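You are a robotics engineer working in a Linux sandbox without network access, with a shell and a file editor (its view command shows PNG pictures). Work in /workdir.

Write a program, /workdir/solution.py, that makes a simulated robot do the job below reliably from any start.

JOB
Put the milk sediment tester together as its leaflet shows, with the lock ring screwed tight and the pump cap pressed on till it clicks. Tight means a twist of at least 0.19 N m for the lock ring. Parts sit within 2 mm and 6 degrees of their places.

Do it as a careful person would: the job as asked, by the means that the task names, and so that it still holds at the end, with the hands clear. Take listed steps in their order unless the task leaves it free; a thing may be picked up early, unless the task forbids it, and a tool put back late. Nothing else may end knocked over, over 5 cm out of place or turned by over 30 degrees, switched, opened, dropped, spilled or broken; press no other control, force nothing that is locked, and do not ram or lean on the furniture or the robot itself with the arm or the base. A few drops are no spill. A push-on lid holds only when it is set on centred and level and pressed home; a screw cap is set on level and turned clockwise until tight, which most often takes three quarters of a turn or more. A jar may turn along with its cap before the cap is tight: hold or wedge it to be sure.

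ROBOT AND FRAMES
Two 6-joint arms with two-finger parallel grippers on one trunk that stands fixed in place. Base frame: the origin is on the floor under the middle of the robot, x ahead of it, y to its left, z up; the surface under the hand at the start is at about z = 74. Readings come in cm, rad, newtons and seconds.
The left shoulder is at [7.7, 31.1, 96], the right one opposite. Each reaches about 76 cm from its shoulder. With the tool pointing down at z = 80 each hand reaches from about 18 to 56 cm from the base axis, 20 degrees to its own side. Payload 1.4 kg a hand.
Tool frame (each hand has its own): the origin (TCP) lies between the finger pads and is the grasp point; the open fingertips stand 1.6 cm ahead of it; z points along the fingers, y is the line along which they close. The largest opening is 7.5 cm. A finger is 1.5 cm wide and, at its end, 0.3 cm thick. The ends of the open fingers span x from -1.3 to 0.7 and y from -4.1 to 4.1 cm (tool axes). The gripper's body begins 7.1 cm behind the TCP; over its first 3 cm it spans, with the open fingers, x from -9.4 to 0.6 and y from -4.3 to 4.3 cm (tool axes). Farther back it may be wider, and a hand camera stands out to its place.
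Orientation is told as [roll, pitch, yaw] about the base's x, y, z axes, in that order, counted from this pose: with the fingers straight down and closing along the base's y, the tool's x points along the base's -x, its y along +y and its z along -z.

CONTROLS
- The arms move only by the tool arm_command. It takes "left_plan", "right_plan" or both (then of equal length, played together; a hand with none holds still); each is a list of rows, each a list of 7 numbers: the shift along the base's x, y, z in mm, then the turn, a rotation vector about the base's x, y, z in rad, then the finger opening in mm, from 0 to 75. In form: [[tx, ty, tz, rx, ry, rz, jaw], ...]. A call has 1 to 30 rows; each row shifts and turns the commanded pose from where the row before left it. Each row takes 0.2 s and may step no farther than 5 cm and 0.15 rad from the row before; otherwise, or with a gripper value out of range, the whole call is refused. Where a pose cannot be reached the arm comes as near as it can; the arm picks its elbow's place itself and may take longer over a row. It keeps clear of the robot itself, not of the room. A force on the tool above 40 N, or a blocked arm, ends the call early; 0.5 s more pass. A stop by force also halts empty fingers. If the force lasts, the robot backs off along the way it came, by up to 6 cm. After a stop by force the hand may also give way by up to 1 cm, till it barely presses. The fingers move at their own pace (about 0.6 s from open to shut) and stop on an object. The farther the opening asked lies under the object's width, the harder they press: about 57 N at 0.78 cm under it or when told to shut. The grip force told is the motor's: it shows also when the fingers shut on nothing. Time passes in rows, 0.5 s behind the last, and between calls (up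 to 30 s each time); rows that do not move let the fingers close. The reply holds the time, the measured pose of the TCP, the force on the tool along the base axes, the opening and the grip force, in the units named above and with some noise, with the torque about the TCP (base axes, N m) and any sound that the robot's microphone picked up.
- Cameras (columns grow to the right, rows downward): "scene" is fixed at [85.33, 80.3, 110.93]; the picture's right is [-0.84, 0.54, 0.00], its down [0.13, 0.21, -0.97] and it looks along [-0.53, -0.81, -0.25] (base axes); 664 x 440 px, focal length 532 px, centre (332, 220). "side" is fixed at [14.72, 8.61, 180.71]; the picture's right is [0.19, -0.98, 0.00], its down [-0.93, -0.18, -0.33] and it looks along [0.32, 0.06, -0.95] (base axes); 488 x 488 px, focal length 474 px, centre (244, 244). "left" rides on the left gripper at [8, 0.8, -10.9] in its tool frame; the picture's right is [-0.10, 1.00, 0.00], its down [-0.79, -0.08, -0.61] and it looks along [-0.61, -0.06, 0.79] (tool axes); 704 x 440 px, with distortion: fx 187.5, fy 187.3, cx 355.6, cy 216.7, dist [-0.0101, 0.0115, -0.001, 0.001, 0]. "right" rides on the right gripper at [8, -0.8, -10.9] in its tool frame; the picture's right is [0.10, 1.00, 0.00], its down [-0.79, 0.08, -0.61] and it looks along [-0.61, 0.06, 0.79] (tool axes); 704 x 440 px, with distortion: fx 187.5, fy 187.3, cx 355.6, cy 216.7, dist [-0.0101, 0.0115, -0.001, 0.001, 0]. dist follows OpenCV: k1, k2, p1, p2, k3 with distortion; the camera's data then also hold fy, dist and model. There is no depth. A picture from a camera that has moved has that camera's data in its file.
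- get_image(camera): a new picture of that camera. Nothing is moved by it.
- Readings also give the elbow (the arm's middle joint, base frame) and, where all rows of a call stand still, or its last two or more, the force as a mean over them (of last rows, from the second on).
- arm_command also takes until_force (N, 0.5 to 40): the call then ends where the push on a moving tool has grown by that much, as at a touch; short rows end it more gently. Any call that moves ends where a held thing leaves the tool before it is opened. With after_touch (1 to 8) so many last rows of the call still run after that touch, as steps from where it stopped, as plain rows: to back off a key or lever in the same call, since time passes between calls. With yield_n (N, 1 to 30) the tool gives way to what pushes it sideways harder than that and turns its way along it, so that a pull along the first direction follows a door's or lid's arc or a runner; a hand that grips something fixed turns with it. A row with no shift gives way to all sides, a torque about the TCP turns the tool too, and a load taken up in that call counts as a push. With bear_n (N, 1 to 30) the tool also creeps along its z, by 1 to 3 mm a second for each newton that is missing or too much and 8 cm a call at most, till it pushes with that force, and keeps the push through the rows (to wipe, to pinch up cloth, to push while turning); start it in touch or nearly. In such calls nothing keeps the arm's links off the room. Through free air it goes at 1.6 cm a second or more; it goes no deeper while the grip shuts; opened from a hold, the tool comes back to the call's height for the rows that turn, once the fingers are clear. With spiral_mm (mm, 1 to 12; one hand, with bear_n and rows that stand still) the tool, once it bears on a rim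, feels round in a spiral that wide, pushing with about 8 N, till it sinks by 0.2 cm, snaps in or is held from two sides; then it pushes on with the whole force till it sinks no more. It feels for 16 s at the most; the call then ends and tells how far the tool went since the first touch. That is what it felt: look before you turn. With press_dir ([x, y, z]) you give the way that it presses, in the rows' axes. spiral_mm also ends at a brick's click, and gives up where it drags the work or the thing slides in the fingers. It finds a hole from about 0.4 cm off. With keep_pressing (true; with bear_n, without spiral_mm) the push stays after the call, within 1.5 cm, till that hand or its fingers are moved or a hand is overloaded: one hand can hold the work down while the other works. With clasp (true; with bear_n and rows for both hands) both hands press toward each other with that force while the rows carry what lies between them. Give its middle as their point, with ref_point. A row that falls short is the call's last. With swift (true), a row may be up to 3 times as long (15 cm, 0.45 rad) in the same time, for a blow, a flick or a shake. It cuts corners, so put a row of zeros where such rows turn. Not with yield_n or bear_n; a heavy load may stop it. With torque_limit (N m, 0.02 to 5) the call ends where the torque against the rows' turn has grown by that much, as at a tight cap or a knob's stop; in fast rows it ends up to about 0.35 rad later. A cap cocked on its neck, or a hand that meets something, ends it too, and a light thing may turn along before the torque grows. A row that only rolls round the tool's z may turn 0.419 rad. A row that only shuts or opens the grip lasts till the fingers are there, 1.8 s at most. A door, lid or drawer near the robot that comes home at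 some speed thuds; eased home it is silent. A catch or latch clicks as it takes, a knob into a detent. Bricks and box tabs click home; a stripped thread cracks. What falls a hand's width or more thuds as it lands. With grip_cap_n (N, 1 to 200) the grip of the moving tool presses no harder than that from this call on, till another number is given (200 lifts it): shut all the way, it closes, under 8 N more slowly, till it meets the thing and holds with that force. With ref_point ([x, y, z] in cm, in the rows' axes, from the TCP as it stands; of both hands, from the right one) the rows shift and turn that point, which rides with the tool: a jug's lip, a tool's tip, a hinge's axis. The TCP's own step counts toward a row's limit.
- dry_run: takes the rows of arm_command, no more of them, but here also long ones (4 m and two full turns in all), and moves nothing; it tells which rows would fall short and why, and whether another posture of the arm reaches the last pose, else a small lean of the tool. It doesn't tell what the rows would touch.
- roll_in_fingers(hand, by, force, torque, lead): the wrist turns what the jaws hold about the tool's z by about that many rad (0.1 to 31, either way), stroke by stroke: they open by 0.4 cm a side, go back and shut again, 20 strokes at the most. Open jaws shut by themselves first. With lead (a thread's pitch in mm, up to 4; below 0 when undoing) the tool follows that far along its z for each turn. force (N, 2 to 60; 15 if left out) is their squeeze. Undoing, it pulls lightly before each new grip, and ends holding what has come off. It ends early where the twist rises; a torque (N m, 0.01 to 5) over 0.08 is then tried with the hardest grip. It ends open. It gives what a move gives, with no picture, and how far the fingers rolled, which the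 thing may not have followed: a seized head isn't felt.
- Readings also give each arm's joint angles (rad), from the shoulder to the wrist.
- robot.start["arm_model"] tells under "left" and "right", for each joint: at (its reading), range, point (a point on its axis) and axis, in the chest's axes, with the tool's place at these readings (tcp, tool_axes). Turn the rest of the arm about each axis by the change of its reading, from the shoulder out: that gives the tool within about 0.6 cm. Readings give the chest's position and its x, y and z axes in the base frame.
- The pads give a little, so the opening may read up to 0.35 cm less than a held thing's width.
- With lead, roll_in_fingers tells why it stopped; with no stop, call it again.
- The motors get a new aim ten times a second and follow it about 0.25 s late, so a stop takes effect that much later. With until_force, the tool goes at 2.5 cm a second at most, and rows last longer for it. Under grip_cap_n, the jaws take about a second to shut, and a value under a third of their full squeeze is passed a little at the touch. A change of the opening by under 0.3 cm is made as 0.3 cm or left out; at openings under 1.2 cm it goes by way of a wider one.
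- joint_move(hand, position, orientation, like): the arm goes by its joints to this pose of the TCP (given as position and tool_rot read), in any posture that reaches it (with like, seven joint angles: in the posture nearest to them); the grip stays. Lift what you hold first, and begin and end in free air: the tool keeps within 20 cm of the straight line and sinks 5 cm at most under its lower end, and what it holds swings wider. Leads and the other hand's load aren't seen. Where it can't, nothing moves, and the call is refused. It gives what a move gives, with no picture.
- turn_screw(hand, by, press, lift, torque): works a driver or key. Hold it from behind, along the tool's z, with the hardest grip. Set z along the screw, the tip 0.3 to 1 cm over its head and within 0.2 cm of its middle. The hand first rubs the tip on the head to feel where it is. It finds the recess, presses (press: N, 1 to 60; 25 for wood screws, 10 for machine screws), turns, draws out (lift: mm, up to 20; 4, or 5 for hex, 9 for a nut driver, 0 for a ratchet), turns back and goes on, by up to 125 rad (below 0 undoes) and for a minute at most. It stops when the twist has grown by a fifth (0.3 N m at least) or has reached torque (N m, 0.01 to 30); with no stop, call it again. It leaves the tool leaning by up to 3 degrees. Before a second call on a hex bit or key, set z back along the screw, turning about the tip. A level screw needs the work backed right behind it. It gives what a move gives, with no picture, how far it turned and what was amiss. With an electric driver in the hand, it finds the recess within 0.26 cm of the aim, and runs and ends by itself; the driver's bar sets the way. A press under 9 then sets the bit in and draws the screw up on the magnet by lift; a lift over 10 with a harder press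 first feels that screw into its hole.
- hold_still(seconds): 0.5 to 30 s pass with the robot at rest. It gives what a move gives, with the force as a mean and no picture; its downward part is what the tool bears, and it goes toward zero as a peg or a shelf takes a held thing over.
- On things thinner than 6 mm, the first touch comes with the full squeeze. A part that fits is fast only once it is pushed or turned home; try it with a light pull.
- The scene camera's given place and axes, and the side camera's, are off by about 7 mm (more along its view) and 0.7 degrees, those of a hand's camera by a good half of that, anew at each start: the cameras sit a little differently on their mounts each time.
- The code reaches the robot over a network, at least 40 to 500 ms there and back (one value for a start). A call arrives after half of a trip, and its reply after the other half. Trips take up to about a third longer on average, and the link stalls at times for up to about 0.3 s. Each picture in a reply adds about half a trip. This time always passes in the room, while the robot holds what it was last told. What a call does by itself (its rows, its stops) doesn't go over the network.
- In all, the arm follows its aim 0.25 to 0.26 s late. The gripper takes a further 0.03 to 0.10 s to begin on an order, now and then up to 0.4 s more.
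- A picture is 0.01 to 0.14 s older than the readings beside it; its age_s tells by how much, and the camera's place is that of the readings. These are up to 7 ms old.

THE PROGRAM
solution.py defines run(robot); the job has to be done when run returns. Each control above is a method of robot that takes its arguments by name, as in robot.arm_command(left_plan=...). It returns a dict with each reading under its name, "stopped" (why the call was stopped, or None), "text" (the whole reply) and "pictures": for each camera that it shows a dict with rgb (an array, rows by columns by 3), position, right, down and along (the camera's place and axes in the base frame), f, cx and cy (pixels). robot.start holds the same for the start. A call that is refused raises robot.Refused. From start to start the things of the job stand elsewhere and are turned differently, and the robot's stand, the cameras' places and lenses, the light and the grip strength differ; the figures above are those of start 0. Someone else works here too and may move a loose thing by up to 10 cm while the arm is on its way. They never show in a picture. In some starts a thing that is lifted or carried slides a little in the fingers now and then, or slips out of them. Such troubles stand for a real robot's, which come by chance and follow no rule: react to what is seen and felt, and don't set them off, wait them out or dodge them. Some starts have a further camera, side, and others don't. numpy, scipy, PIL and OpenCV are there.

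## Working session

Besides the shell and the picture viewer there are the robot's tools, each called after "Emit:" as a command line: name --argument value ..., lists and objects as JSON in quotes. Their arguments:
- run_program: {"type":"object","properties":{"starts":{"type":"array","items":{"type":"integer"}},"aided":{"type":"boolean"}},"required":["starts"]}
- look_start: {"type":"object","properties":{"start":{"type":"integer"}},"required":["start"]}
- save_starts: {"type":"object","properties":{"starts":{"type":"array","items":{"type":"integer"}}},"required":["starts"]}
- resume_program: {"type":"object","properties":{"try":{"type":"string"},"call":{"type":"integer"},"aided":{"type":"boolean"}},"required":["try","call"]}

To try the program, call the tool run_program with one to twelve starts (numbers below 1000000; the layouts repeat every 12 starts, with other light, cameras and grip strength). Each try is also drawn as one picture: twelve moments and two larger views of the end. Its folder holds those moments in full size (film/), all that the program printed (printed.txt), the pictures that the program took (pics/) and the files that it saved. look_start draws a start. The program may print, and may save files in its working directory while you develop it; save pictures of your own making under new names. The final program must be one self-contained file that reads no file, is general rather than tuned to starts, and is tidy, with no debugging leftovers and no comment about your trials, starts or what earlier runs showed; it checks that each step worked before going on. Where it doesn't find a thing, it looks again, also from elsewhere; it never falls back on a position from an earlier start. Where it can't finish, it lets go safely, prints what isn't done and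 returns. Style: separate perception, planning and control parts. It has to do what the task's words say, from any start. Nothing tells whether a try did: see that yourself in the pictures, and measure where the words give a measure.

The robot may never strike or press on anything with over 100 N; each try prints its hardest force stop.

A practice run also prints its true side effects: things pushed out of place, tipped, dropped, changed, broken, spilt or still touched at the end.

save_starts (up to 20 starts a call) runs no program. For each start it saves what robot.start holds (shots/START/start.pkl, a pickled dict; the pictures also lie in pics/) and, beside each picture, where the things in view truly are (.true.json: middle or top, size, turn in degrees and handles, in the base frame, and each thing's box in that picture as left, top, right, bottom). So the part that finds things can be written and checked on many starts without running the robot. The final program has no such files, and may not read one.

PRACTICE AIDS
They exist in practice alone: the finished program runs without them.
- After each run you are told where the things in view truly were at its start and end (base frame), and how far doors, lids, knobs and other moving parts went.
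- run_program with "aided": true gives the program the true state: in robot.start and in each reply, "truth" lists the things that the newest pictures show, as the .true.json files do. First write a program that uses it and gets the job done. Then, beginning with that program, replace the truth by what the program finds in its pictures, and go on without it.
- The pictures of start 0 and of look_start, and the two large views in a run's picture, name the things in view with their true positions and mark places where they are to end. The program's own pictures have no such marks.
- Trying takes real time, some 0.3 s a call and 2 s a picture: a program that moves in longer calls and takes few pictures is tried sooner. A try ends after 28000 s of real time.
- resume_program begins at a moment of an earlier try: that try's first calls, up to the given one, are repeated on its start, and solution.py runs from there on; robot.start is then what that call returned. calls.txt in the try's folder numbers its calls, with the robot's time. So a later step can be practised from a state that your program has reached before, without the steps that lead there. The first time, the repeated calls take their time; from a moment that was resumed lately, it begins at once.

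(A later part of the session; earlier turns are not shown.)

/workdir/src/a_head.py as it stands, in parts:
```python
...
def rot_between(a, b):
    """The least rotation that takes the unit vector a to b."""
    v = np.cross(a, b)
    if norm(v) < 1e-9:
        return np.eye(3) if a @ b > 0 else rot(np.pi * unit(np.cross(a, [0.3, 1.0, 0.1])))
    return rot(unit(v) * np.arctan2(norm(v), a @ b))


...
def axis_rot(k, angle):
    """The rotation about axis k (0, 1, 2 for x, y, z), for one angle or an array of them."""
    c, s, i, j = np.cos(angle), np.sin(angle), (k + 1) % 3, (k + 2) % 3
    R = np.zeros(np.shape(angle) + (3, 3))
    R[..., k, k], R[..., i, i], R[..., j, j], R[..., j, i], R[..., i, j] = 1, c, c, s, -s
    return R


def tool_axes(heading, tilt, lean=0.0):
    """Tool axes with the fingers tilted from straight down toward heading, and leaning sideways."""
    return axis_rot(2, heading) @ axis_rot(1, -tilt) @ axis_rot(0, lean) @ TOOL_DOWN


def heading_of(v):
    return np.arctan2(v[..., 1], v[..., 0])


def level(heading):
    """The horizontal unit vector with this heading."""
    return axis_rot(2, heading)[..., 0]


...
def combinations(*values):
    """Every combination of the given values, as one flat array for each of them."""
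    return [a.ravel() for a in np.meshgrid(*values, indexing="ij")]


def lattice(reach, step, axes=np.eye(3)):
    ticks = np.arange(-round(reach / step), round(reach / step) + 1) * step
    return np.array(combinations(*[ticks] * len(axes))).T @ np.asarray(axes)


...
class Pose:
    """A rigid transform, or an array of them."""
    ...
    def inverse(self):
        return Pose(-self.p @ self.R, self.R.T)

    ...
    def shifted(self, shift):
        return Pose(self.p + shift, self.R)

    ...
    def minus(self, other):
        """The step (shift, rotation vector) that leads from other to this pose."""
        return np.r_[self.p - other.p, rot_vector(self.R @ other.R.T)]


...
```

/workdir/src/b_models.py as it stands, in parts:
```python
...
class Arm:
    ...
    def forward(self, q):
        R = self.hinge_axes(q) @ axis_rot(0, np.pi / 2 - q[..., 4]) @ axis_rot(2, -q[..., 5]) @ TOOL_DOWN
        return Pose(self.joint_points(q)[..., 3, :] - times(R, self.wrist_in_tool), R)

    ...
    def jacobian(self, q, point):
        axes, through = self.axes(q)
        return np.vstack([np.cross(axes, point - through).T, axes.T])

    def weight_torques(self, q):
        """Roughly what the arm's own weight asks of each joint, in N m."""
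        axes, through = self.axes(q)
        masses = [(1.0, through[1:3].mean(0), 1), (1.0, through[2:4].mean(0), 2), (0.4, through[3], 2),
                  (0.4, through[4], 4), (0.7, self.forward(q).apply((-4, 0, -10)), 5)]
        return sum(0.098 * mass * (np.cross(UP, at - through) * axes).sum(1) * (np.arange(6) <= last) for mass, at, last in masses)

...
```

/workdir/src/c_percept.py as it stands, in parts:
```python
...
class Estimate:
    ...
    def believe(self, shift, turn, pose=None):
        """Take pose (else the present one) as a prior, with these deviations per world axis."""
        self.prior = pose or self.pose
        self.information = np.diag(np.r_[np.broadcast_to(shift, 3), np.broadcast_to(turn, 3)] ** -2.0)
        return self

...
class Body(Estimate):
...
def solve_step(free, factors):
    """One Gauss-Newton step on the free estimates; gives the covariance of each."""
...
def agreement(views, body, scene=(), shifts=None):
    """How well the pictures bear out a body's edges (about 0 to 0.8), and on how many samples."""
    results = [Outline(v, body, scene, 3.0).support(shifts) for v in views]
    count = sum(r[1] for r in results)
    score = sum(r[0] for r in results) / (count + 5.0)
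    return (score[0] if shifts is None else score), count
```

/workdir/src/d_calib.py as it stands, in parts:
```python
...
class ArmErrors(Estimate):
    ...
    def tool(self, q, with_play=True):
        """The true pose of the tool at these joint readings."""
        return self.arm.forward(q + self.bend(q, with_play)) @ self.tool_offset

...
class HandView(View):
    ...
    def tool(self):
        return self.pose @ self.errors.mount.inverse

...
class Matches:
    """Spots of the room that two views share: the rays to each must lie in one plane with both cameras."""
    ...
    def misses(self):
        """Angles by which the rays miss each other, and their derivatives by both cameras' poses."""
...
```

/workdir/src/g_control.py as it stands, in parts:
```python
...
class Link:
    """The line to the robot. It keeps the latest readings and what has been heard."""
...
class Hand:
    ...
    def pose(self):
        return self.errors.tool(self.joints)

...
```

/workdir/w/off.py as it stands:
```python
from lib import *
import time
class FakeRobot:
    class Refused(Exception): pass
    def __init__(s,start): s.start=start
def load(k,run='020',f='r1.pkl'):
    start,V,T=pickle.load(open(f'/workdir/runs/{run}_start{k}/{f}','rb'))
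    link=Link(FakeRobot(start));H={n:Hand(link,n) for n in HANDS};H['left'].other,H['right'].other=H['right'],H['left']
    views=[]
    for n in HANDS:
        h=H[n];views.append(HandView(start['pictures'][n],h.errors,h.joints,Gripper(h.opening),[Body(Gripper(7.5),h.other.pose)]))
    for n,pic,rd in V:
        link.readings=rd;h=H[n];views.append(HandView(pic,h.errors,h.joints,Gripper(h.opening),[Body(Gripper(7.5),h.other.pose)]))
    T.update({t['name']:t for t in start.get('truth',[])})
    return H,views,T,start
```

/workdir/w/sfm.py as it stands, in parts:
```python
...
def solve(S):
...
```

```bash
cd /workdir/w; cat >> off.py <<'E'
SH={'drain insert':INSERT,'sieve disc':SIEVE,'seal ring':SEAL,'filter pad':PAD,'tester barrel':BARREL,'lock ring':LOCK,'pump cap':CAP}
def truebody(t):
    sh=SH[t['name']];c=np.array(t['centre'],float);tilt=deg(t.get('tilt',0) or 0)
    if t['name']=='pump cap' and tilt>0.5: ax=-level(deg(t['yaw']))
    elif tilt>deg(15): return None
    else: ax=UP
    return Body(sh,Pose(c-ax*sh.height/2,rot_between(UP,ax)))
def calibrated(k,run='020',f='r1.pkl'):
    import os
    fn=f'/workdir/w/cache/{run}_{k}.pkl'
    if os.path.exists(fn): return pickle.load(open(fn,'rb'))
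    H,views,T,start=load(k,run,f);views=views[2:]
    M=[Matches(a,b,0.25) for a,b in itertools.combinations(views,2)];M=[m for m in M if len(m)>=12]
    E_=[h.errors for h in H.values()]
    for it in range(8): solve_step([*views,*E_],[*M,*views])
    for v in views: v.features=None
    r=(E_,views,T,M,start);pickle.dump(r,open(fn,'wb'));return r
E
mkdir -p cache; cat > t4.py <<'E'
from off import *
for k in map(int,sys.argv[1:]):
    E_,views,T,M,start=calibrated(k)
    if k==0: print(T['pump cap'],T['sieve disc'])
    print('start',k,len(M),sum(map(len,M)),'med',np.median(np.abs(np.concatenate([m.misses()[0] for m in M])))*1000, 'bad pairs',sum(np.median(np.abs(m.misses()[0]))>0.003 for m in M))
    out=[]
    for n in SH:
        if n not in T: continue
        b=truebody(T[n])
        if b is None: continue
        p0=b.pose;sh=lattice(1.5,0.25);s,c=agreement(views,b,shifts=sh);b.pose=b.pose.shifted(sh[s.argmax()]);b.believe(1,0.002)
        fit(views,[b],[b]);out.append('%s %s %.2f'%(n[:6],np.round(b.pose.minus(p0)[:3]*10).astype(int),agreement(views,b)[0]))
    print('  ',' | '.join(out))
E
python t4.py 0 2 4 6 8 10 > o1.txt & python t4.py 1 3 5 7 9 11 > o2.txt; wait; cat o1.txt o2.txt
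```

```text
{'name': 'pump cap', 'centre': [50.0, -15.2, 76.4], 'size': [4.9, 4.9, 8.1], 'yaw': -169.0, 'tilt': 89, 'foot_top_z': [73.9, 78.9]} {'name': 'sieve disc', 'centre': [59.4, 9.6, 76.7], 'size': [3.5, 3.5, 1.0], 'yaw': -125.0, 'tilt': 0, 'foot_top_z': [76.2, 77.2]}
start 0 50 2836 med 0.6710660458980023 bad pairs 2
   drain  [-9 -7 -6] 0.53 | sieve  [-10  -6  -7] 0.49 | seal r [-8 -3 -4] 0.70 | filter [-9 -6 -6] 0.82 | tester [-8  0 -2] 0.32 | lock r [-12   2  -5] 0.79 | pump c [-12  -1  -7] 0.67
start 2 62 3064 med 0.690651221415891 bad pairs 5
   drain  [-6  3 -5] 0.65 | seal r [  0   4 -12] 0.53 | filter [-4  3 -8] 0.84 | tester [-2  3 -4] 0.31 | lock r [-3  3 -7] 0.80 | pump c [-3  2 -8] 0.62
start 4 57 2373 med 0.8409798653757476 bad pairs 3
   drain  [-12   1  -5] 0.55 | sieve  [-11   1  -6] 0.61 | seal r [-10   2  -6] 0.73 | filter [-11   1  -6] 0.84 | tester [-10   2  -4] 0.33 | lock r [-10   2  -6] 0.76 | pump c [-12   2  -8] 0.49
start 6 58 3491 med 0.6221992645151652 bad pairs 2
   drain  [-18  10  -9] 0.42 | sieve  [-17  10  -4] 0.65 | seal r [-15  14  -7] 0.29 | filter [-17   9  -4] 0.84 | tester [-11   9  -2] 0.32 | lock r [-13   8  -3] 0.78 | pump c [-8 12 -6] 0.62
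start 8 53 2529 med 0.794893975643271 bad pairs 6
   drain  [ -8 -17  -9] 0.55 | seal r [ -4 -17 -15] 0.59 | filter [-10 -18 -10] 0.79 | tester [-15 -18  -8] 0.35 | lock r [-17 -16 -10] 0.74 | pump c [-16 -15 -15] 0.29
start 10 62 3258 med 0.772193394315034 bad pairs 5
   drain  [-11   3  -1] 0.74 | seal r [-16   1  -5] 0.66 | filter [-14   3  -4] 0.84 | tester [-17   7  -6] 0.22 | lock r [-9 10 -5] 0.77 | pump c [-7  7 -4] 0.65
start 1 64 3593 med 0.6968790348133681 bad pairs 8
   drain  [-3 -4 -6] 0.52 | seal r [ 1 -5 -6] 0.66 | filter [ 0 -3 -4] 0.86 | tester [-4  0 -4] 0.30 | lock r [-2  1 -2] 0.80 | pump c [-3 -1 -4] 0.71
start 3 61 3256 med 0.7096460382981369 bad pairs 4
   drain  [-1 -9 -7] 0.58 | sieve  [ 4 -8 -7] 0.58 | seal r [ 4 -8 -7] 0.71 | filter [ 3 -8 -7] 0.84 | tester [-1 -7 -4] 0.33 | lock r [-4 -7 -5] 0.77 | pump c [ -1 -11  -9] 0.63
start 5 58 3018 med 0.7045804254379364 bad pairs 1
   drain  [ -6  12 -10] 0.40 | sieve  [-10   9  -8] 0.61 | seal r [-11  10  -8] 0.70 | filter [-9  8 -7] 0.81 | tester [-1 10 -9] 0.28 | lock r [-6  8 -5] 0.79 | pump c [-2  9 -8] 0.60
start 7 53 2592 med 0.7429411403939916 bad pairs 3
   drain  [ -4 -11  -7] 0.52 | sieve  [ -7 -10  -7] 0.61 | seal r [-9 -7 -6] 0.71 | filter [-7 -8 -7] 0.85 | tester [-12  -6  -3] 0.31 | lock r [-10 -12  -9] 0.70 | pump c [-14  -9  -7] 0.69
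start 9 61 3244 med 0.7230221792952313 bad pairs 5
   drain  [ -5 -16  -2] 0.56 | sieve  [ 15 -15 -17] 0.15 | seal r [ 13 -16  17] 0.10 | filter [  8 -19 -12] 0.44 | tester [-12 -16  -3] 0.11 | lock r [-13 -16  -2] 0.50 | pump c [-18 -15  -7] 0.13
start 11 64 3279 med 0.721856634323673 bad pairs 6
   drain  [ -4 -13  -3] 0.63 | seal r [  7 -16  -3] 0.69 | filter [  3 -14  -4] 0.88 | tester [-4 -9 -1] 0.31 | lock r [ -8 -15  -3] 0.50 | pump c [ -4 -19  -8] 0.41
```

```bash
cd /workdir/w; cat >> off.py <<'E'
FOOTS={0:(51.5,-1.6,-45),1:(52,-10,0),2:(52,-5,0),3:(57,-5,0),4:(52,-10,0),5:(52,-10,0),6:(47,-15,0),7:(52,-10,0),8:(57,-5,0),9:(52,0,0),10:(52,0,0),11:(52,-10,0)}
def truefoot(k):
    x,y,a=FOOTS[k%12];return Pose((x,y,74),axis_rot(2,deg(a)))
E
cat > t5.py <<'E'
from off import *
for k in map(int,sys.argv[1:]):
    E_,views,T,M,start=calibrated(k)
    B={'foot':Body(FOOT,truefoot(k)),'tray':Body(TRAY,truefoot(k)@TRAY_BESIDE_FOOT)}
    for n in SH:
        if n in T and truebody(T[n]) is not None: B[n]=truebody(T[n])
    P0={n:b.pose for n,b in B.items()}
    sh=lattice(2.4,0.3);s,c=agreement(views,B['foot'],shifts=sh);d=sh[s.argmax()]
    for n,b in B.items():
        sh=lattice(1.,0.2)+d;s,c=agreement(views,b,B.values(),shifts=sh);b.pose=b.pose.shifted(sh[s.argmax()]);b.believe(1,[0.002,0.002,0.05])
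        fit(views,[b],[b],scene=B.values())
    for n,b in B.items(): b.believe([5,5,0.01 if n in('foot','tray') else 0.05],[0.001,0.001,0.1] if n!='pump cap' else 0.1,P0[n])
    outs=fit(views,list(B.values()),[*views,*E_,*B.values()],(3,3,2,1.5),factors=[*M,*views])
    print('start',k,'med %.2f'%(np.median(np.abs(np.concatenate([m.misses()[0] for m in M])))*1000),'edge mad %.2f'%np.median(np.abs(np.concatenate([o.misses() for o in outs]))),'play',np.std([v.pose.minus(v.errors.tool(v.joints)@v.errors.mount)*np.repeat([10,57.3],3) for v in views],0),'yaw %.2f'%np.degrees(B['foot'].pose.minus(P0['foot'])[5]))
    print('  ',' | '.join('%s %s %.2f'%(n[:4],np.round(b.pose.minus(P0[n])[:3]*10).astype(int),agreement(views,b,B.values())[0]) for n,b in B.items()))
    for e in E_: print('    ',np.degrees(e.values[:6]),e.values[6:11]*1000,e.values[11:14],np.degrees(e.values[14:]))
    pickle.dump((E_,views,T,M,B),open(f'cache/fit_{k}.pkl','wb'))
E
python t5.py 0 2 4 6 8 10 > o1.txt & python t5.py 1 3 5 7 9 11 > o2.txt; wait; cat o1.txt o2.txt
```

```text
start 0 med 0.70 edge mad 0.30 play [0.49 0.34 0.2  0.11 0.06 0.19] yaw -1.01
   foot [-7 -3  0] 0.71 | tray [-4 -5  0] 0.65 | drai [ 3 -6  0] 0.54 | siev [ 1 -7  0] 0.49 | seal [ 0 -4  0] 0.71 | filt [ 2 -6  0] 0.84 | test [-1 -2  2] 0.33 | lock [-6 -3  1] 0.80 | pump [-3 -5 -1] 0.70
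     [-0.56 -0.49 -0.34 -0.87 -0.16  0.39] [0.91 1.32 6.82 1.31 0.61] [ 0.06  0.05 -0.26] [ 0.24 -0.12 -0.04]
     [-1.88 -0.68 -0.19  1.07 -1.83  5.34] [  1.68   1.89  12.38 -12.35   0.81] [ 0.09 -0.06 -0.24] [-0.01 -0.22  0.22]
start 2 med 0.70 edge mad 0.34 play [0.24 0.31 0.28 0.17 0.06 0.14] yaw 0.82
   foot [1 4 0] 0.72 | tray [0 4 0] 0.70 | drai [-1  3  0] 0.67 | seal [3 5 0] 0.68 | filt [0 3 0] 0.86 | test [5 3 1] 0.30 | lock [4 3 1] 0.81 | pump [ 2  3 -1] 0.63
     [ 0.7   0.06 -0.95  1.45 -0.18 -0.12] [0.49 1.21 8.23 1.41 0.01] [ 0.08 -0.05  0.  ] [-0.02 -0.13  0.04]
     [ 0.7   0.01 -0.98 -0.16  0.38 -4.38] [  0.37   0.77   6.25 -10.79   0.1 ] [ 0.1   0.12 -0.07] [ 0.13 -0.19 -0.23]
start 4 med 0.84 edge mad 0.33 play [0.18 0.21 0.24 0.1  0.05 0.14] yaw 0.26
   foot [-8  1  0] 0.68 | tray [-7  1  0] 0.70 | drai [-8  1  0] 0.56 | siev [-7  1  0] 0.62 | seal [-7  1  0] 0.74 | filt [-8  1  0] 0.86 | test [-7  1  1] 0.33 | lock [-7  1  1] 0.77 | pump [-10   0  -1] 0.61
     [ 0.32 -0.05 -0.95  2.53  0.28  1.93] [ 0.82  1.79 11.23  3.26  0.32] [ 0.14 -0.04 -0.1 ] [-0.11 -0.03  0.08]
     [-0.12 -0.5   0.08  1.49 -0.21 -0.71] [ 0.78  0.51 11.34  0.77  0.44] [ 0.11  0.07 -0.12] [ 0.01 -0.15 -0.08]
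start 6 med 0.63 edge mad 0.29 play [0.28 0.3  0.35 0.16 0.1  0.12] yaw 1.89
   foot [-6 10  0] 0.72 | tray [-10   9   0] 0.74 | drai [-15  11   0] 0.49 | siev [-10   8   0] 0.66 | seal [-7 12  0] 0.54 | filt [-10   7  -1] 0.87 | test [-3  6  1] 0.32 | lock [-6  5  1] 0.81 | pump [ 1 10 -1] 0.65
     [ 1.76 -0.3  -0.03  4.64 -0.15 -3.19] [ 0.39  1.51  4.38  1.61 -0.18] [ 0.08 -0.   -0.11] [-0.03 -0.21 -0.16]
     [ 1.94 -0.21 -0.46  0.62  1.21 -3.34] [  0.69   0.76  10.43 -12.3    0.21] [ 0.07  0.05 -0.13] [-0.02 -0.28 -0.12]
start 8 med 0.77 edge mad 0.34 play [0.21 0.3  0.28 0.17 0.06 0.17] yaw -2.27
   foot [-13 -21   0] 0.63 | tray [-11 -20   0] 0.61 | drai [ -5 -17   0] 0.56 | seal [ -4 -21  -1] 0.70 | filt [ -7 -18   0] 0.80 | test [-12 -18   1] 0.35 | lock [-16 -17   1] 0.80 | pump [-23 -16   0] 0.69
     [-1.61  0.12 -0.94  0.57  1.92  4.04] [ 0.24  0.69  6.99 -6.5  -0.  ] [ 0.08 -0.07 -0.06] [-0.24 -0.07  0.14]
     [-2.34 -0.22 -0.54  5.17 -0.01 -3.01] [ 1.45  1.53 14.91 -2.42  0.07] [ 0.12  0.1  -0.09] [ 0.29 -0.24 -0.19]
start 10 med 0.80 edge mad 0.32 play [0.32 0.34 0.27 0.13 0.04 0.15] yaw 1.23
   foot [-5  6  0] 0.72 | tray [-6  5  0] 0.66 | drai [-5  3  1] 0.75 | seal [-10   4   0] 0.68 | filt [-7  4  0] 0.86 | test [-7  8  0] 0.21 | lock [0 8 1] 0.78 | pump [0 5 0] 0.67
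     [ 2.03 -0.72 -0.41  1.92  3.07  1.33] [ 1.57  3.18  9.09 -4.29  0.2 ] [ 0.1  0.  -0.1] [ 0.04 -0.18  0.02]
     [ 0.76 -0.48 -0.35  0.33  0.42  1.1 ] [ 1.02  0.32 10.1  -5.48 -0.02] [ 0.03  0.04 -0.16] [-0.06 -0.09  0.  ]
start 1 med 0.70 edge mad 0.38 play [0.24 0.28 0.29 0.11 0.05 0.11] yaw -0.39
   foot [ 3 -2  0] 0.72 | tray [ 3 -3  0] 0.64 | drai [ 3 -4  0] 0.56 | seal [ 7 -4  0] 0.67 | filt [ 6 -3  0] 0.87 | test [ 3 -3  1] 0.29 | lock [ 4 -1  1] 0.81 | pump [ 2 -5 -1] 0.73
     [-0.36 -0.34 -0.42 -1.67 -0.77 -2.3 ] [ 0.78  0.84  7.05 -3.8  -0.08] [ 0.09 -0.04 -0.16] [ 0.06 -0.24 -0.03]
     [-1.04 -0.39 -0.8   0.06 -1.17  0.61] [ 1.28  1.1   9.17 -2.27  0.27] [ 0.04  0.08 -0.12] [ 0.   -0.19 -0.07]
start 3 med 0.71 edge mad 0.28 play [0.25 0.31 0.26 0.16 0.04 0.14] yaw -0.98
   foot [  4 -10   0] 0.70 | tray [ 7 -9  0] 0.69 | drai [  3 -10   0] 0.58 | siev [ 7 -9  0] 0.59 | seal [ 9 -9  0] 0.71 | filt [ 7 -9  0] 0.85 | test [ 3 -8  1] 0.33 | lock [-1 -8  1] 0.78 | pump [  2 -11  -1] 0.62
     [-0.7   0.02 -1.39 -1.07  0.62  1.03] [0.34 1.08 4.86 0.12 0.33] [ 0.1  -0.06 -0.07] [-0.24 -0.12  0.07]
     [-0.75 -0.07 -1.    1.07  1.18 -2.86] [  1.14   0.9   13.93 -13.59   0.42] [ 0.13  0.06 -0.09] [ 0.17 -0.17 -0.13]
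start 5 med 0.74 edge mad 0.34 play [0.22 0.29 0.29 0.15 0.06 0.16] yaw 1.03
   foot [-4  8  0] 0.71 | tray [-9  7  0] 0.71 | drai [-4  9  0] 0.48 | siev [-6  7  0] 0.62 | seal [-8  8  0] 0.71 | filt [-5  6  0] 0.82 | test [0 8 1] 0.26 | lock [-3  6  1] 0.80 | pump [-2  7 -1] 0.63
     [ 1.17 -0.15 -0.34  2.16  0.57  2.28] [ 0.72  1.64  9.61 -9.51  0.19] [ 0.11 -0.04 -0.1 ] [-0.13 -0.38  0.08]
     [ 0.35 -0.5  -0.6   0.66 -1.21 -0.59] [ 1.38  0.72  9.86 -0.28  0.18] [ 0.06  0.07 -0.06] [ 0.19 -0.25 -0.07]
start 7 med 0.75 edge mad 0.31 play [0.21 0.39 0.28 0.15 0.04 0.14] yaw -1.27
   foot [ -5 -10   0] 0.72 | tray [ -1 -10   0] 0.68 | drai [  3 -11   0] 0.51 | siev [ -1 -11   0] 0.60 | seal [-3 -9  0] 0.71 | filt [-1 -9  0] 0.87 | test [-6 -7  2] 0.30 | lock [ -3 -13   0] 0.75 | pump [-10 -13  -1] 0.70
     [-1.32 -0.2  -1.11 -0.48 -0.54  0.34] [ 0.99  1.84  7.18 -6.11  0.02] [ 0.13 -0.02 -0.13] [ 0.01 -0.24  0.01]
     [-1.01 -0.13 -0.48  2.56  1.36  0.89] [ 0.72  0.41 12.58 -5.8   0.47] [ 0.17  0.04 -0.14] [ 0.11 -0.19 -0.04]
start 9 med 0.76 edge mad 0.31 play [0.39 0.36 0.32 0.15 0.08 0.16] yaw -3.08
   foot [  0 -28   0] 0.74 | tray [  6 -28   0] 0.72 | drai [  0 -20   1] 0.72 | siev [  9 -28   0] 0.58 | seal [ -4 -33  -1] 0.56 | filt [  9 -24  -1] 0.83 | test [ -5 -28   1] 0.34 | lock [ -6 -23   1] 0.80 | pump [-12 -26   0] 0.59
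     [-2.89 -0.84 -0.   -4.43  1.26  2.21] [ 0.3   0.48  2.26 -3.66  0.23] [ 0.07 -0.04 -0.16] [ 0.19 -0.13  0.06]
     [-2.9  -0.44 -0.25  3.29  1.35 -0.33] [ 1.56  1.63 13.11 -4.73  0.62] [ 0.11  0.03 -0.14] [ 0.18 -0.26 -0.11]
start 11 med 0.72 edge mad 0.36 play [0.32 0.27 0.21 0.13 0.06 0.15] yaw -1.96
   foot [  2 -19   0] 0.69 | tray [  8 -18   0] 0.61 | drai [  1 -16   1] 0.63 | seal [ 13 -16   0] 0.70 | filt [  8 -16   0] 0.89 | test [  0 -11   1] 0.32 | lock [  6 -24  -1] 0.73 | pump [  0 -22  -2] 0.58
     [-2.02 -0.57 -0.78 -3.47  0.07 -0.69] [0.71 0.84 3.09 3.25 0.15] [ 0.09 -0.02 -0.19] [ 0.1  -0.24 -0.01]
     [-2.35 -0.61 -0.02  1.27  0.22  1.01] [ 1.22  0.87 14.5  -7.6   0.19] [ 0.13 -0.03 -0.18] [ 0.28 -0.42  0.03]
```

```bash
cd /workdir/w; cat > t6.py <<'E'
from off import *
R=[]
for k in range(12):
    E_,views,T,M,B=pickle.load(open(f'cache/fit_{k}.pkl','rb'))
    # bring into the true frame
    ns=[n for n in B if n in SH and n!='pump cap']
    P=np.array([B[n].pose.p[:2] for n in ns]);Q=np.array([truebody(T[n]).pose.p[:2] for n in ns])
    a=np.arctan2(np.cross(np.c_[P-P.mean(0),0*P[:,0]],np.c_[Q-Q.mean(0),0*P[:,0]])[:,2].sum(),((P-P.mean(0))*(Q-Q.mean(0))).sum())
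    G=Pose(np.r_[Q.mean(0),0],axis_rot(2,a))@Pose(-np.r_[P.mean(0),0])
    for x in [*views,*B.values()]: x.pose=G@x.pose
    for n,b in B.items():
        if n in ns: b.believe([.04,.04,.03],[.001,.001,1],Pose(truebody(T[n]).pose.p,b.pose.R))
        else: b.believe([1,1,0.02 if n!='pump cap' else .1],[.001,.001,1] if n!='pump cap' else .1)
    outs=fit(views,list(B.values()),[*views,*B.values()],(2,2,1.5,1.5),factors=M)
    print(k,'med %.2f'%(np.median(np.abs(np.concatenate([m.misses()[0] for m in M])))*1000),'mad %.2f'%np.median(np.abs(np.concatenate([o.misses() for o in outs]))),B['foot'].pose.p,np.degrees(heading_of(B['foot'].pose.R[:,0])).round(2),(B['foot'].pose.inverse@B['tray'].pose).p)
    for j,v in enumerate(views):
        R.append((k,j//6,v.joints,v.tool,v.errors.arm,v.errors.mount))
        if k in(9,): print('   ',np.degrees(v.joints).round(0),v.tool.minus(v.errors.arm.forward(v.joints))*np.repeat([10,57.3],3))
pickle.dump(R,open('cache/true_tools.pkl','wb'))
E
python t6.py
```

```text
0 med 0.66 mad 0.33 [50.81 -1.37 73.96] -44.99 [-1.89 14.01  0.03]
1 med 0.68 mad 0.36 [51.91 -9.95 73.93] 0.06 [-1.92 13.94  0.14]
2 med 0.69 mad 0.32 [51.98 -4.99 73.91] 0.02 [-1.96 13.96  0.15]
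3 med 0.70 mad 0.35 [56.97 -4.95 73.92] -0.18 [-2.   13.97  0.13]
4 med 0.82 mad 0.33 [51.98 -9.97 73.92] -0.05 [-1.99 14.    0.14]
5 med 0.70 mad 0.32 [51.99 -9.97 73.9 ] -0.06 [-2.31 13.96  0.19]
6 med 0.62 mad 0.29 [ 46.98 -14.98  73.93] -0.01 [-2.   13.99  0.14]
7 med 0.72 mad 0.31 [51.96 -9.94 73.94] 0.0 [-1.95 13.95  0.14]
8 med 0.78 mad 0.39 [56.92 -4.95 73.91] -0.22 [-2.43 13.95  0.17]
9 med 0.71 mad 0.29 [51.99 -0.   73.89] -0.05 [-2.15 13.96  0.19]
    [ -1.  -4. 113.  62.  88. -16.] [-1.74 -0.12  5.49 -1.06 -5.42 -2.18]
    [  5.   1. 120.  40. 115.  23.] [-2.55  3.09  8.38 -0.03 -6.19 -2.29]
    [-30.  20.  94.  66.  72. -55.] [-5.55 -8.94  3.65 -3.1  -3.7  -1.92]
    [-42.  16.  95.  56.  82. -31.] [-7.03 -8.74  5.72 -3.42 -3.46 -2.15]
    [-38.   4. 116.  27.  84.  14.] [-8.65 -7.77 11.38 -2.54 -4.03 -2.52]
    [-21. -24. 126.  43. 100.  -0.] [-5.84 -3.99 11.67 -1.56 -5.55 -2.41]
    [  1.  -5. 113.  62.  93.  16.] [-2.06  0.34  0.16 -1.27  3.11  0.24]
    [ -4.   1. 119.  40.  65. -23.] [-3.01  0.08 -3.39 -0.99  3.31  0.15]
    [ 29.  20.  94.  66. 108.  55.] [ 1.29 -5.61  0.26 -3.21  2.1   0.39]
    [42. 16. 95. 56. 98. 31.] [  2.29 -10.91  -3.29  -3.99   1.54   0.25]
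    [ 39.   4. 116.  28.  96. -14.] [ 0.67 -9.65 -7.45 -3.57  1.9   0.21]
    [ 21. -24. 126.  43.  80.   0.] [-1.   -5.81 -8.5  -2.64  2.44 -0.03]
10 med 0.79 mad 0.33 [51.96  0.02 73.9 ] 0.01 [-1.94 13.95  0.16]
11 med 0.69 mad 0.36 [51.95 -9.96 73.93] 0.21 [-1.9  13.95  0.15]
```

```bash
cd /workdir/w; cat > t7.py <<'E'
from off import *
R=pickle.load(open('cache/true_tools.pkl','rb'))
def design(arm,q,model):
    t=arm.forward(q);J=arm.jacobian(q,t.p);w=arm.weight_torques(q)
    Jt=np.block([[t.R,np.zeros((3,3))],[np.zeros((3,3)),t.R]])
    cols=[J,(J*w)[:,1:],Jt];pr=[[.05]*6,[.002,.002,.01,.01,.01],[.15]*3+[.004]*3]
    if model=='B': cols.append(J[:,3:5]*np.repeat([1,0],3)[:,None]);pr.append([.1]*2)
    if model=='C': cols.append(np.eye(6)[:,:3]);pr.append([2]*3)
    return np.hstack(cols),np.concatenate(pr)
for model in 'ABC':
  print(model);allr=[]
  for k in range(12):
    for h in (0,1):
        D=[r for r in R if r[0]==k and r[1]==h];W=1/np.repeat([.08,.002],3)
        A=np.vstack([design(r[4],r[2],model)[0]*W[:,None] for r in D]);pr=design(D[0][4],D[0][2],model)[1]
        y=np.concatenate([r[3].minus(r[4].forward(r[2]))*W for r in D])
        x=np.linalg.solve(A.T@A+np.diag(pr**-2.),A.T@y);res=((y-A@x).reshape(-1,6)/W)*np.repeat([10,57.3],3);allr.append(res)
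        if k in (5,6,8,9,11): print(k,h,np.degrees(x[:6]),(x[6:11]*1000).round(1),x[11:14]*10,np.degrees(x[14:17]),np.degrees(x[17:]) if model=='B' else x[17:]*10,'| %.2f %.2f'%(res[:,:3].std(),res[:,3:].std()))
  print(np.vstack(allr).std(0))
E
python t7.py
```

```text
A
5 0 [ 0.78  1.34 -2.25  2.36  0.52  2.82] [ -0.3   2.7  11.6 -21.8   0. ] [-0.52 -1.92  1.84] [-0.08 -0.4   0.05] [] | 1.72 0.20
5 1 [-0.66 -0.83 -0.19  0.15 -1.24 -0.67] [ 1.8  1.  13.2 -1.4 -0. ] [ 0.16  0.91 -0.97] [ 0.16 -0.33 -0.02] [] | 0.46 0.14
6 0 [ 1.4   3.48 -3.4   5.03 -0.25 -1.96] [ -3.    3.1   0.  -11.7  -0.6] [-3.44 -0.41  0.77] [ 0.41 -0.4  -0.01] [] | 2.92 0.23
6 1 [ 0.25  0.   -1.06  0.96  1.19 -3.26] [  0.7   0.8   9.2 -13.6   0.1] [1.28 2.4  0.08] [-0.   -0.24 -0.06] [] | 0.54 0.16
8 0 [ 0.63 -0.81 -0.14 -0.12  1.82  4.27] [  1.4   1.1  13.3 -10.1   0.1] [ 0.51 -0.52 -1.04] [-0.26 -0.13  0.04] [] | 0.56 0.19
8 1 [-1.48  4.03 -5.43  6.16 -0.4  -4.31] [ -2.2   4.5  10.2 -17.2  -0.6] [-1.38  3.79  4.26] [ 0.02 -0.52 -0.1 ] [] | 3.12 0.27
9 0 [-0.89 -5.48  4.44 -5.54  0.8   1.32] [ 4.7 -1.6 12.8  2.9  0.3] [ 3.47  1.13 -5.51] [-0.06  0.04 -0.01] [] | 2.70 0.24
9 1 [-0.5   2.29 -3.29  3.71  1.22 -1.12] [ -0.7   3.3  10.6 -16.8   0.2] [-0.88  2.61  2.16] [-0.04 -0.36 -0.05] [] | 2.17 0.22
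11 0 [-1.01 -4.63  3.47 -4.2  -0.23 -1.88] [ 4.  -1.8  4.8 10.6  0.2] [ 4.24  0.4  -5.39] [-0.18 -0.   -0.02] [] | 2.80 0.22
11 1 [-0.46  0.29 -0.84  1.15  0.13  0.61] [  0.5   1.7  12.  -12.8  -0. ] [-0.06  0.15 -1.29] [ 0.09 -0.43  0.  ] [] | 0.91 0.17
[1.03 2.2  1.29 0.21 0.14 0.18]
B
5 0 [ 1.15  0.54 -1.28  2.16  0.46  3.17] [ -0.2   3.2  11.2 -21.3   0.2] [-0.59 -1.11  1.3 ] [ 0.12 -0.49  0.04] [-1.09  1.16] | 1.65 0.19
5 1 [-0.89 -0.4  -0.35  0.08 -1.21 -0.89] [ 1.5  0.9 12.4 -1.6 -0. ] [-0.32  0.59 -1.59] [ 0.05 -0.35 -0.02] [ 0.34 -0.68] | 0.35 0.13
6 0 [ 0.9   1.77 -2.41  5.15 -0.19 -2.44] [ -1.9   3.7   2.2 -10.9  -0.6] [-2.01 -0.98  2.35] [ 0.19 -0.37  0.  ] [-1.6  -1.46] | 2.95 0.18
6 1 [-0.07  0.04 -0.82  0.83  1.23 -3.56] [  0.5   0.8   8.5 -13.5   0.2] [ 0.88  1.85 -0.59] [-0.16 -0.29 -0.06] [-0.14 -0.95] | 0.56 0.16
8 0 [ 0.93 -0.08 -0.47 -0.21  1.78  4.55] [  0.9   0.8  12.3 -10.4   0.2] [-0.2  -0.12 -1.89] [-0.12 -0.16  0.03] [0.62 0.88] | 0.46 0.18
8 1 [-1.52  2.01 -3.72  6.02 -0.38 -4.34] [ -1.3   5.3  11.3 -15.9  -0.4] [-0.49  3.38  4.82] [-0.04 -0.58 -0.09] [-2.22 -0.18] | 3.10 0.25
9 0 [-0.59 -2.93  2.62 -5.54  0.79  1.6 ] [ 3.5 -2.7 10.8  1.4  0.2] [ 1.87  1.22 -6.97] [ 0.04  0.07 -0.01] [2.62 0.81] | 2.61 0.20
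9 1 [-0.77  0.97 -1.97  3.52  1.27 -1.37] [ -0.3   3.9  10.8 -15.9   0.4] [-0.59  1.9   2.  ] [-0.21 -0.44 -0.04] [-1.6  -0.87] | 2.12 0.21
11 0 [-0.88 -2.11  1.53 -4.12 -0.22 -1.75] [ 2.8 -3.   3.3  9.1  0. ] [ 2.84  0.2  -6.45] [-0.16  0.05 -0.01] [2.69 0.31] | 2.71 0.19
11 1 [-0.45  0.31 -0.87  1.16  0.13  0.62] [  0.5   1.7  12.  -12.8  -0. ] [-0.07  0.16 -1.29] [ 0.09 -0.43  0.  ] [0.03 0.02] | 0.90 0.17
[0.98 2.17 1.24 0.19 0.12 0.18]
C
5 0 [ 0.4  -0.74  0.38  1.47  0.42  2.49] [  1.5   1.7  14.7 -15.6   0.2] [ 0.5  -0.11 -1.31] [-0.1  -0.36  0.02] [ 9.5  -3.2   0.87] | 0.58 0.19
5 1 [-0.73 -0.58 -0.17 -0.16 -1.25 -0.74] [ 1.6  1.3 13.4 -1.9 -0. ] [ 0.06  0.83 -0.69] [ 0.15 -0.34 -0.02] [-0.98  0.15  1.63] | 0.45 0.13
6 0 [-0.11 -0.58  0.1   5.27 -0.43 -3.37] [ 0.1  0.1  0.1  0.  -0.6] [ 0.31 -0.76 -1.93] [ 0.06 -0.16 -0.01] [20.18  3.06 -3.57] | 0.49 0.11
6 1 [ 0.01 -0.17 -0.29  0.21  1.2  -3.51] [  1.    1.   11.7 -13.    0.3] [ 0.75  0.85 -1.38] [-0.11 -0.29 -0.04] [0.22 3.55 1.87] | 0.34 0.16
8 0 [ 0.77 -0.42 -0.05 -0.66  1.84  4.4 ] [  1.2   1.6  14.  -10.8   0.2] [ 0.28 -0.25 -0.77] [-0.24 -0.16  0.03] [-1.58 -0.59  2.64] | 0.56 0.19
8 1 [-0.46 -0.5  -0.44  5.1  -0.18 -3.4 ] [ 1.7  1.7 15.7 -4.  -0.4] [ 1.06  0.98 -1.74] [ 0.14 -0.37 -0.04] [20.64  4.27 -1.22] | 0.36 0.19
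9 0 [ 0.25 -1.43  0.66 -5.41  1.    2.37] [ 1.5  1.2 10.6 -8.5  0.2] [ 0.68 -0.05 -1.27] [ 0.14 -0.14  0.02] [-18.89   0.88   3.55] | 0.63 0.12
9 1 [ 0.16 -0.61  0.1   2.8   1.36 -0.53] [ 1.8  1.6 14.4 -8.2  0.4] [ 0.81  0.71 -1.61] [ 0.05 -0.27 -0.02] [13.44  2.86  0.33] | 0.57 0.19
11 0 [ 0.21 -0.59 -0.9  -3.38 -0.03 -0.76] [ 0.7  0.7  2.6 -1.5  0.1] [ 1.09 -0.81 -1.53] [ 0.05 -0.2   0.01] [-19.56   0.53   0.09] | 0.55 0.10
11 1 [-0.03 -0.63 -0.21  1.39  0.17  1.01] [  1.2   1.   11.4 -10.2  -0.1] [ 0.97  0.62 -1.54] [ 0.2  -0.36 -0.  ] [ 4.72 -1.63 -1.28] | 0.42 0.17
[0.41 0.54 0.61 0.17 0.08 0.18]
```

```bash
cd /workdir/w; cat > t8.py <<'E'
from off import *
R=pickle.load(open('cache/true_tools.pkl','rb'))
def design(arm,q):
    t=arm.forward(q);J=arm.jacobian(q,t.p);w=arm.weight_torques(q)
    Jt=np.block([[t.R,np.zeros((3,3))],[np.zeros((3,3)),t.R]])
    return np.hstack([J,(J*w)[:,1:],Jt,np.eye(6)[:,:3]]),J
pr=np.r_[.01,.01,.01,.06,.03,.06,.001,.001,.005,.01,.005,[.1]*3,[.003]*3,[2]*3]
X=[];RES=[];E0=[]
for k in range(12):
    st=pickle.load(open(f'/workdir/runs/020_start{k}/r1.pkl','rb'))[0];link=Link(FakeRobot(st))
    for h in (0,1):
        D=[r for r in R if r[0]==k and r[1]==h];W=1/np.repeat([.06,.002],3);arm=D[0][4]
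        A=np.vstack([design(arm,r[2])[0]*W[:,None] for r in D])
        y=np.concatenate([r[3].minus(arm.forward(r[2]))*W for r in D])
        x=np.linalg.solve(A.T@A+np.diag(pr**-2.),A.T@y);res=((y-A@x).reshape(-1,6)/W)
        RES.append(res*np.repeat([10,57.3],3));X.append(x)
        q0=arm.inverse(link.tool(HANDS[h]));E0.append([(design(arm,q)[0]@x)[:3]*10 for q in [q0,D[0][2],D[2][2],arm.inverse(Pose((45,10-20*h,78),tool_axes(0,0)))]])
        print(k,h,np.degrees(x[:6]).round(1),(x[6:11]*1000).round(1),(x[11:14]*10).round(1),np.degrees(x[14:17]).round(2),(x[17:]*10).round(1),E0[-1][0].round(1))
X=np.array(X);RES=np.array(RES);E0=np.array(E0)
sc=np.r_[[57.3]*6,[1000]*5,[10]*3,[57.3]*3,[10]*3]
print('mean',X.mean(0)*sc);print('std',X.std(0)*sc);print(E0.mean(0),E0.std(0))
for h in (0,1): print(np.c_[RES[h::2].mean(0),RES[h::2].std(0)])
print([D[0][4].weight_torques(r[2]) for r in D])
E
python t8.py
```

```text
0 0 [ 0.1 -0.3 -0.2 -1.  -0.1  0.1] [0.6 0.6 6.3 0.3 0.1] [ 0.7 -0.2 -1.5] [ 0.04 -0.09  0.  ] [-5.5  1.1  0.3] [-2.7  3.9  1.8]
0 1 [-0.7 -0.4 -0.3  1.4 -1.8  5.7] [  1.3   0.6   9.9 -16.3   0.2] [ 0.7  0.7 -1.4] [ 0.08 -0.18 -0.  ] [ 4.1 -5.4 -1.1] [-1.5 -1.7  1.8]
1 0 [ 0.2 -0.2 -0.3 -1.9 -1.  -2.3] [ 1.   0.5  7.9 -4.  -0.1] [ 1.5 -1.  -1.3] [ 0.08 -0.3   0.02] [-9.8 -1.   2.2] [-4.6  3.   2.7]
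1 1 [-0.5 -0.5 -0.2 -0.3 -1.3  0.6] [ 1.   0.4  7.4 -3.5 -0. ] [ 0.9  1.5 -0.9] [ 0.03 -0.26 -0.03] [-2.6 -2.8  0.4] [-1.6 -0.8  1.4]
2 0 [ 0.1 -0.3 -0.2  1.1 -0.4  0. ] [ 0.7  0.4  8.7 -3.4  0. ] [ 0.3 -0.4 -0.7] [ 0.07 -0.12  0.01] [ 2.5 -0.6 -0.3] [-2.2 -1.3  1.7]
2 1 [-0.2 -0.4 -0.2 -0.7  0.5 -4.7] [  0.9   0.5   8.1 -13.9   0.1] [ 0.8  0.9 -1.4] [ 0.02 -0.24 -0.03] [-4.6  3.5  0.2] [-1.7 -0.5  1.7]
3 0 [ 0.3 -0.5 -0.4 -1.6  0.5  1.2] [ 0.7  0.3  6.7 -4.8  0.1] [ 0.5 -0.3 -1.1] [-0.16 -0.15  0.01] [-9.6 -0.7 -0.6] [-3.1  3.3  1.5]
3 1 [-0.  -0.2 -0.4  0.6  1.2 -3.1] [  1.2   0.5  11.9 -16.    0.1] [ 1.1  1.  -1.5] [ 0.01 -0.18 -0.03] [-0.9  3.4  0.7] [-5.6  0.2  3.1]
4 0 [ 0.3 -0.3 -0.4  2.5  0.1  2.1] [ 0.9  0.7 10.4  2.6  0.1] [ 1.3 -0.7 -1.2] [-0.04 -0.06  0.02] [ 8.4 -1.5 -0.5] [-1.7 -4.7  3.1]
4 1 [-0.3 -0.4  0.1  1.4 -0.2 -0.8] [ 0.6  0.5  8.6 -1.6  0.1] [ 0.9  1.2 -1.2] [-0.08 -0.15 -0.03] [ 5.7  0.1 -0. ] [-1.5 -2.4  2. ]
5 0 [ 0.3 -0.6  0.3  1.8  0.4  2.4] [  1.1   1.   10.2 -15.9   0. ] [ 0.7 -0.6 -1.2] [-0.09 -0.32  0.02] [ 9.5 -2.2 -0.2] [-0.8 -4.1  1.1]
5 1 [-0.7 -0.4 -0.1 -0.1 -1.2 -0.7] [ 1.3  0.7  9.5 -2.9 -0. ] [ 0.2  1.1 -0.7] [ 0.13 -0.3  -0.03] [-0.9 -0.4  1.4] [-1.3  0.3  1.4]
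6 0 [-0.1 -0.5 -0.   5.4 -0.4 -3.4] [ 0.   0.   1.   0.6 -0.1] [ 0.4 -0.7 -1.6] [ 0.03 -0.16  0.01] [20.   3.3 -3.6] [-1.9 -7.   4.1]
6 1 [ 0.1 -0.1 -0.1  0.2  1.2 -3.5] [  0.8   0.5   9.4 -13.3   0.1] [ 0.8  1.  -1.3] [-0.09 -0.26 -0.03] [0.3 3.1 1.9] [-1.3 -1.8  2.6]
7 0 [ 0.1 -0.4 -0.3 -0.9 -0.7  0.4] [ 1.2  0.7  9.7 -9.3  0. ] [ 1.2 -0.1 -1.5] [ 0.01 -0.24  0.  ] [-6.2 -2.3  1.1] [-4.3  2.2  2.6]
7 1 [ 0.3 -0.2 -0.4  2.6  1.5  0.8] [ 0.7  0.1  9.3 -8.1  0.1] [ 1.4  0.9 -1.9] [-0.09 -0.16 -0.02] [ 8.   0.  -1.1] [-1.9 -3.6  3.6]
8 0 [ 0.6 -0.3  0.  -0.5  1.8  4.3] [  0.9   0.9   9.9 -10.4   0.1] [ 0.5 -0.6 -0.8] [-0.21 -0.14  0.02] [-1.3  0.3  2.1] [-1.7  0.8  2. ]
8 1 [-0.4 -0.3 -0.3  5.3 -0.1 -3.4] [ 1.2  0.7 11.8 -4.3 -0.1] [ 1.2  1.4 -1.7] [ 0.1  -0.33 -0.04] [20.6  3.8 -1.8] [ 0.6 14.   3.2]
9 0 [ 0.2 -1.   0.5 -5.3  1.   2.4] [ 0.9  1.   7.5 -8.   0.1] [ 0.9 -0.4 -1. ] [ 0.12 -0.17  0.02] [-19.4   1.6   3.6] [-2.7  9.2  1.2]
9 1 [ 0.2 -0.4  0.1  3.1  1.4 -0.5] [ 1.3  0.9 10.6 -8.   0.1] [ 1.   1.1 -1.5] [ 0.04 -0.25 -0.03] [13.3  2.2 -0.5] [ 1.  -6.1  1.2]
10 0 [ 1.  -0.7 -0.2  2.3  3.   1.3] [ 1.3  0.9 10.7 -6.1  0. ] [ 0.5 -0.7 -1. ] [-0.03 -0.19  0.02] [ 8.5  2.3 -2.7] [-3.1  2.1  2. ]
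10 1 [-0.2 -0.2 -0.1 -0.2  0.3  1.2] [ 0.8  0.4  8.6 -3.6 -0.1] [ 0.5  0.7 -1.3] [-0.04 -0.14 -0.01] [-2.2  0.4  1.4] [-0.5  1.1  2. ]
11 0 [ 0.2 -0.5 -0.4 -3.8 -0.  -0.8] [ 0.6  0.2  3.7 -1.3  0. ] [ 1.1 -0.6 -1.4] [ 0.02 -0.2   0.01] [-19.6   0.6   1.9] [-5.5 -9.1  3.3]
11 1 [ 0.  -0.5 -0.1  1.5  0.2  1.1] [  0.9   0.4   8.4 -10.2  -0. ] [ 1.1  0.9 -1.5] [ 0.17 -0.32 -0.02] [ 4.7 -2.1 -1.4] [-2.2 -2.7  1.9]
mean [ 0.03 -0.41 -0.14  0.53  0.24  0.01  0.91  0.55  8.59 -6.72  0.03  0.83  0.25 -1.27  0.01 -0.2  -0.01  0.97  0.27  0.14]
std [ 0.38  0.19  0.21  2.42  1.07  2.48  0.29  0.25  2.39  5.41  0.07  0.35  0.82  0.3   0.09  0.08  0.02 10.01  2.3   1.64]
[[-2.16 -0.23  2.22]
 [-2.65 -0.12  1.88]
 [-1.25 -1.41  1.35]
 [-1.59 -1.25  0.59]] [[1.61 4.87 0.83]
 [0.69 0.95 1.52]
 [1.63 4.7  1.12]
 [0.92 4.3  1.41]]
[[ 0.18 -0.14  1.07 -0.26 -0.06  0.13  0.27  0.29  0.41  0.09  0.07  0.06]
 [ 0.42  0.1   0.27 -0.04  0.04 -0.04  0.25  0.23  0.58  0.04  0.06  0.04]
 [-0.1  -0.61  0.53 -0.07 -0.09  0.17  0.28  0.16  0.2   0.05  0.04  0.08]
 [ 0.27  1.05 -0.75  0.25 -0.1   0.16  0.25  0.27  0.4   0.06  0.04  0.05]
 [-0.7  -0.34 -0.66  0.13 -0.09 -0.21  0.17  0.18  0.24  0.09  0.05  0.06]
 [-0.08 -0.06 -0.45  0.11 -0.11 -0.12  0.18  0.25  0.31  0.06  0.03  0.07]]
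[[ 0.2   0.66  0.71  0.24 -0.07 -0.19  0.18  0.2   0.14  0.08  0.05  0.06]
 [ 0.29 -0.32  0.46  0.07  0.02  0.06  0.25  0.19  0.38  0.03  0.03  0.05]
 [ 0.05  0.33  0.09  0.05 -0.14 -0.18  0.14  0.18  0.22  0.04  0.05  0.09]
 [ 0.12 -0.77 -0.51 -0.31 -0.06 -0.17  0.18  0.24  0.21  0.07  0.06  0.04]
 [-0.47  0.32 -0.39 -0.12 -0.08  0.27  0.19  0.15  0.28  0.08  0.05  0.08]
 [-0.18 -0.22 -0.36 -0.13 -0.08  0.15  0.16  0.23  0.26  0.03  0.04  0.06]]
[array([ 0.  ,  4.52,  5.12,  0.19, -0.01, -0.  ]), array([ 0.  ,  5.27,  5.11,  0.38,  0.17, -0.01]), array([ 0.  ,  7.45,  4.87,  0.  , -0.12,  0.  ]), array([ 0.  ,  7.27,  5.17,  0.27, -0.05,  0.  ]), array([ 0.  ,  5.99,  5.41,  0.65, -0.05,  0.01]), array([ 0.  ,  2.48,  5.64,  0.7 ,  0.06, -0.  ])]
```

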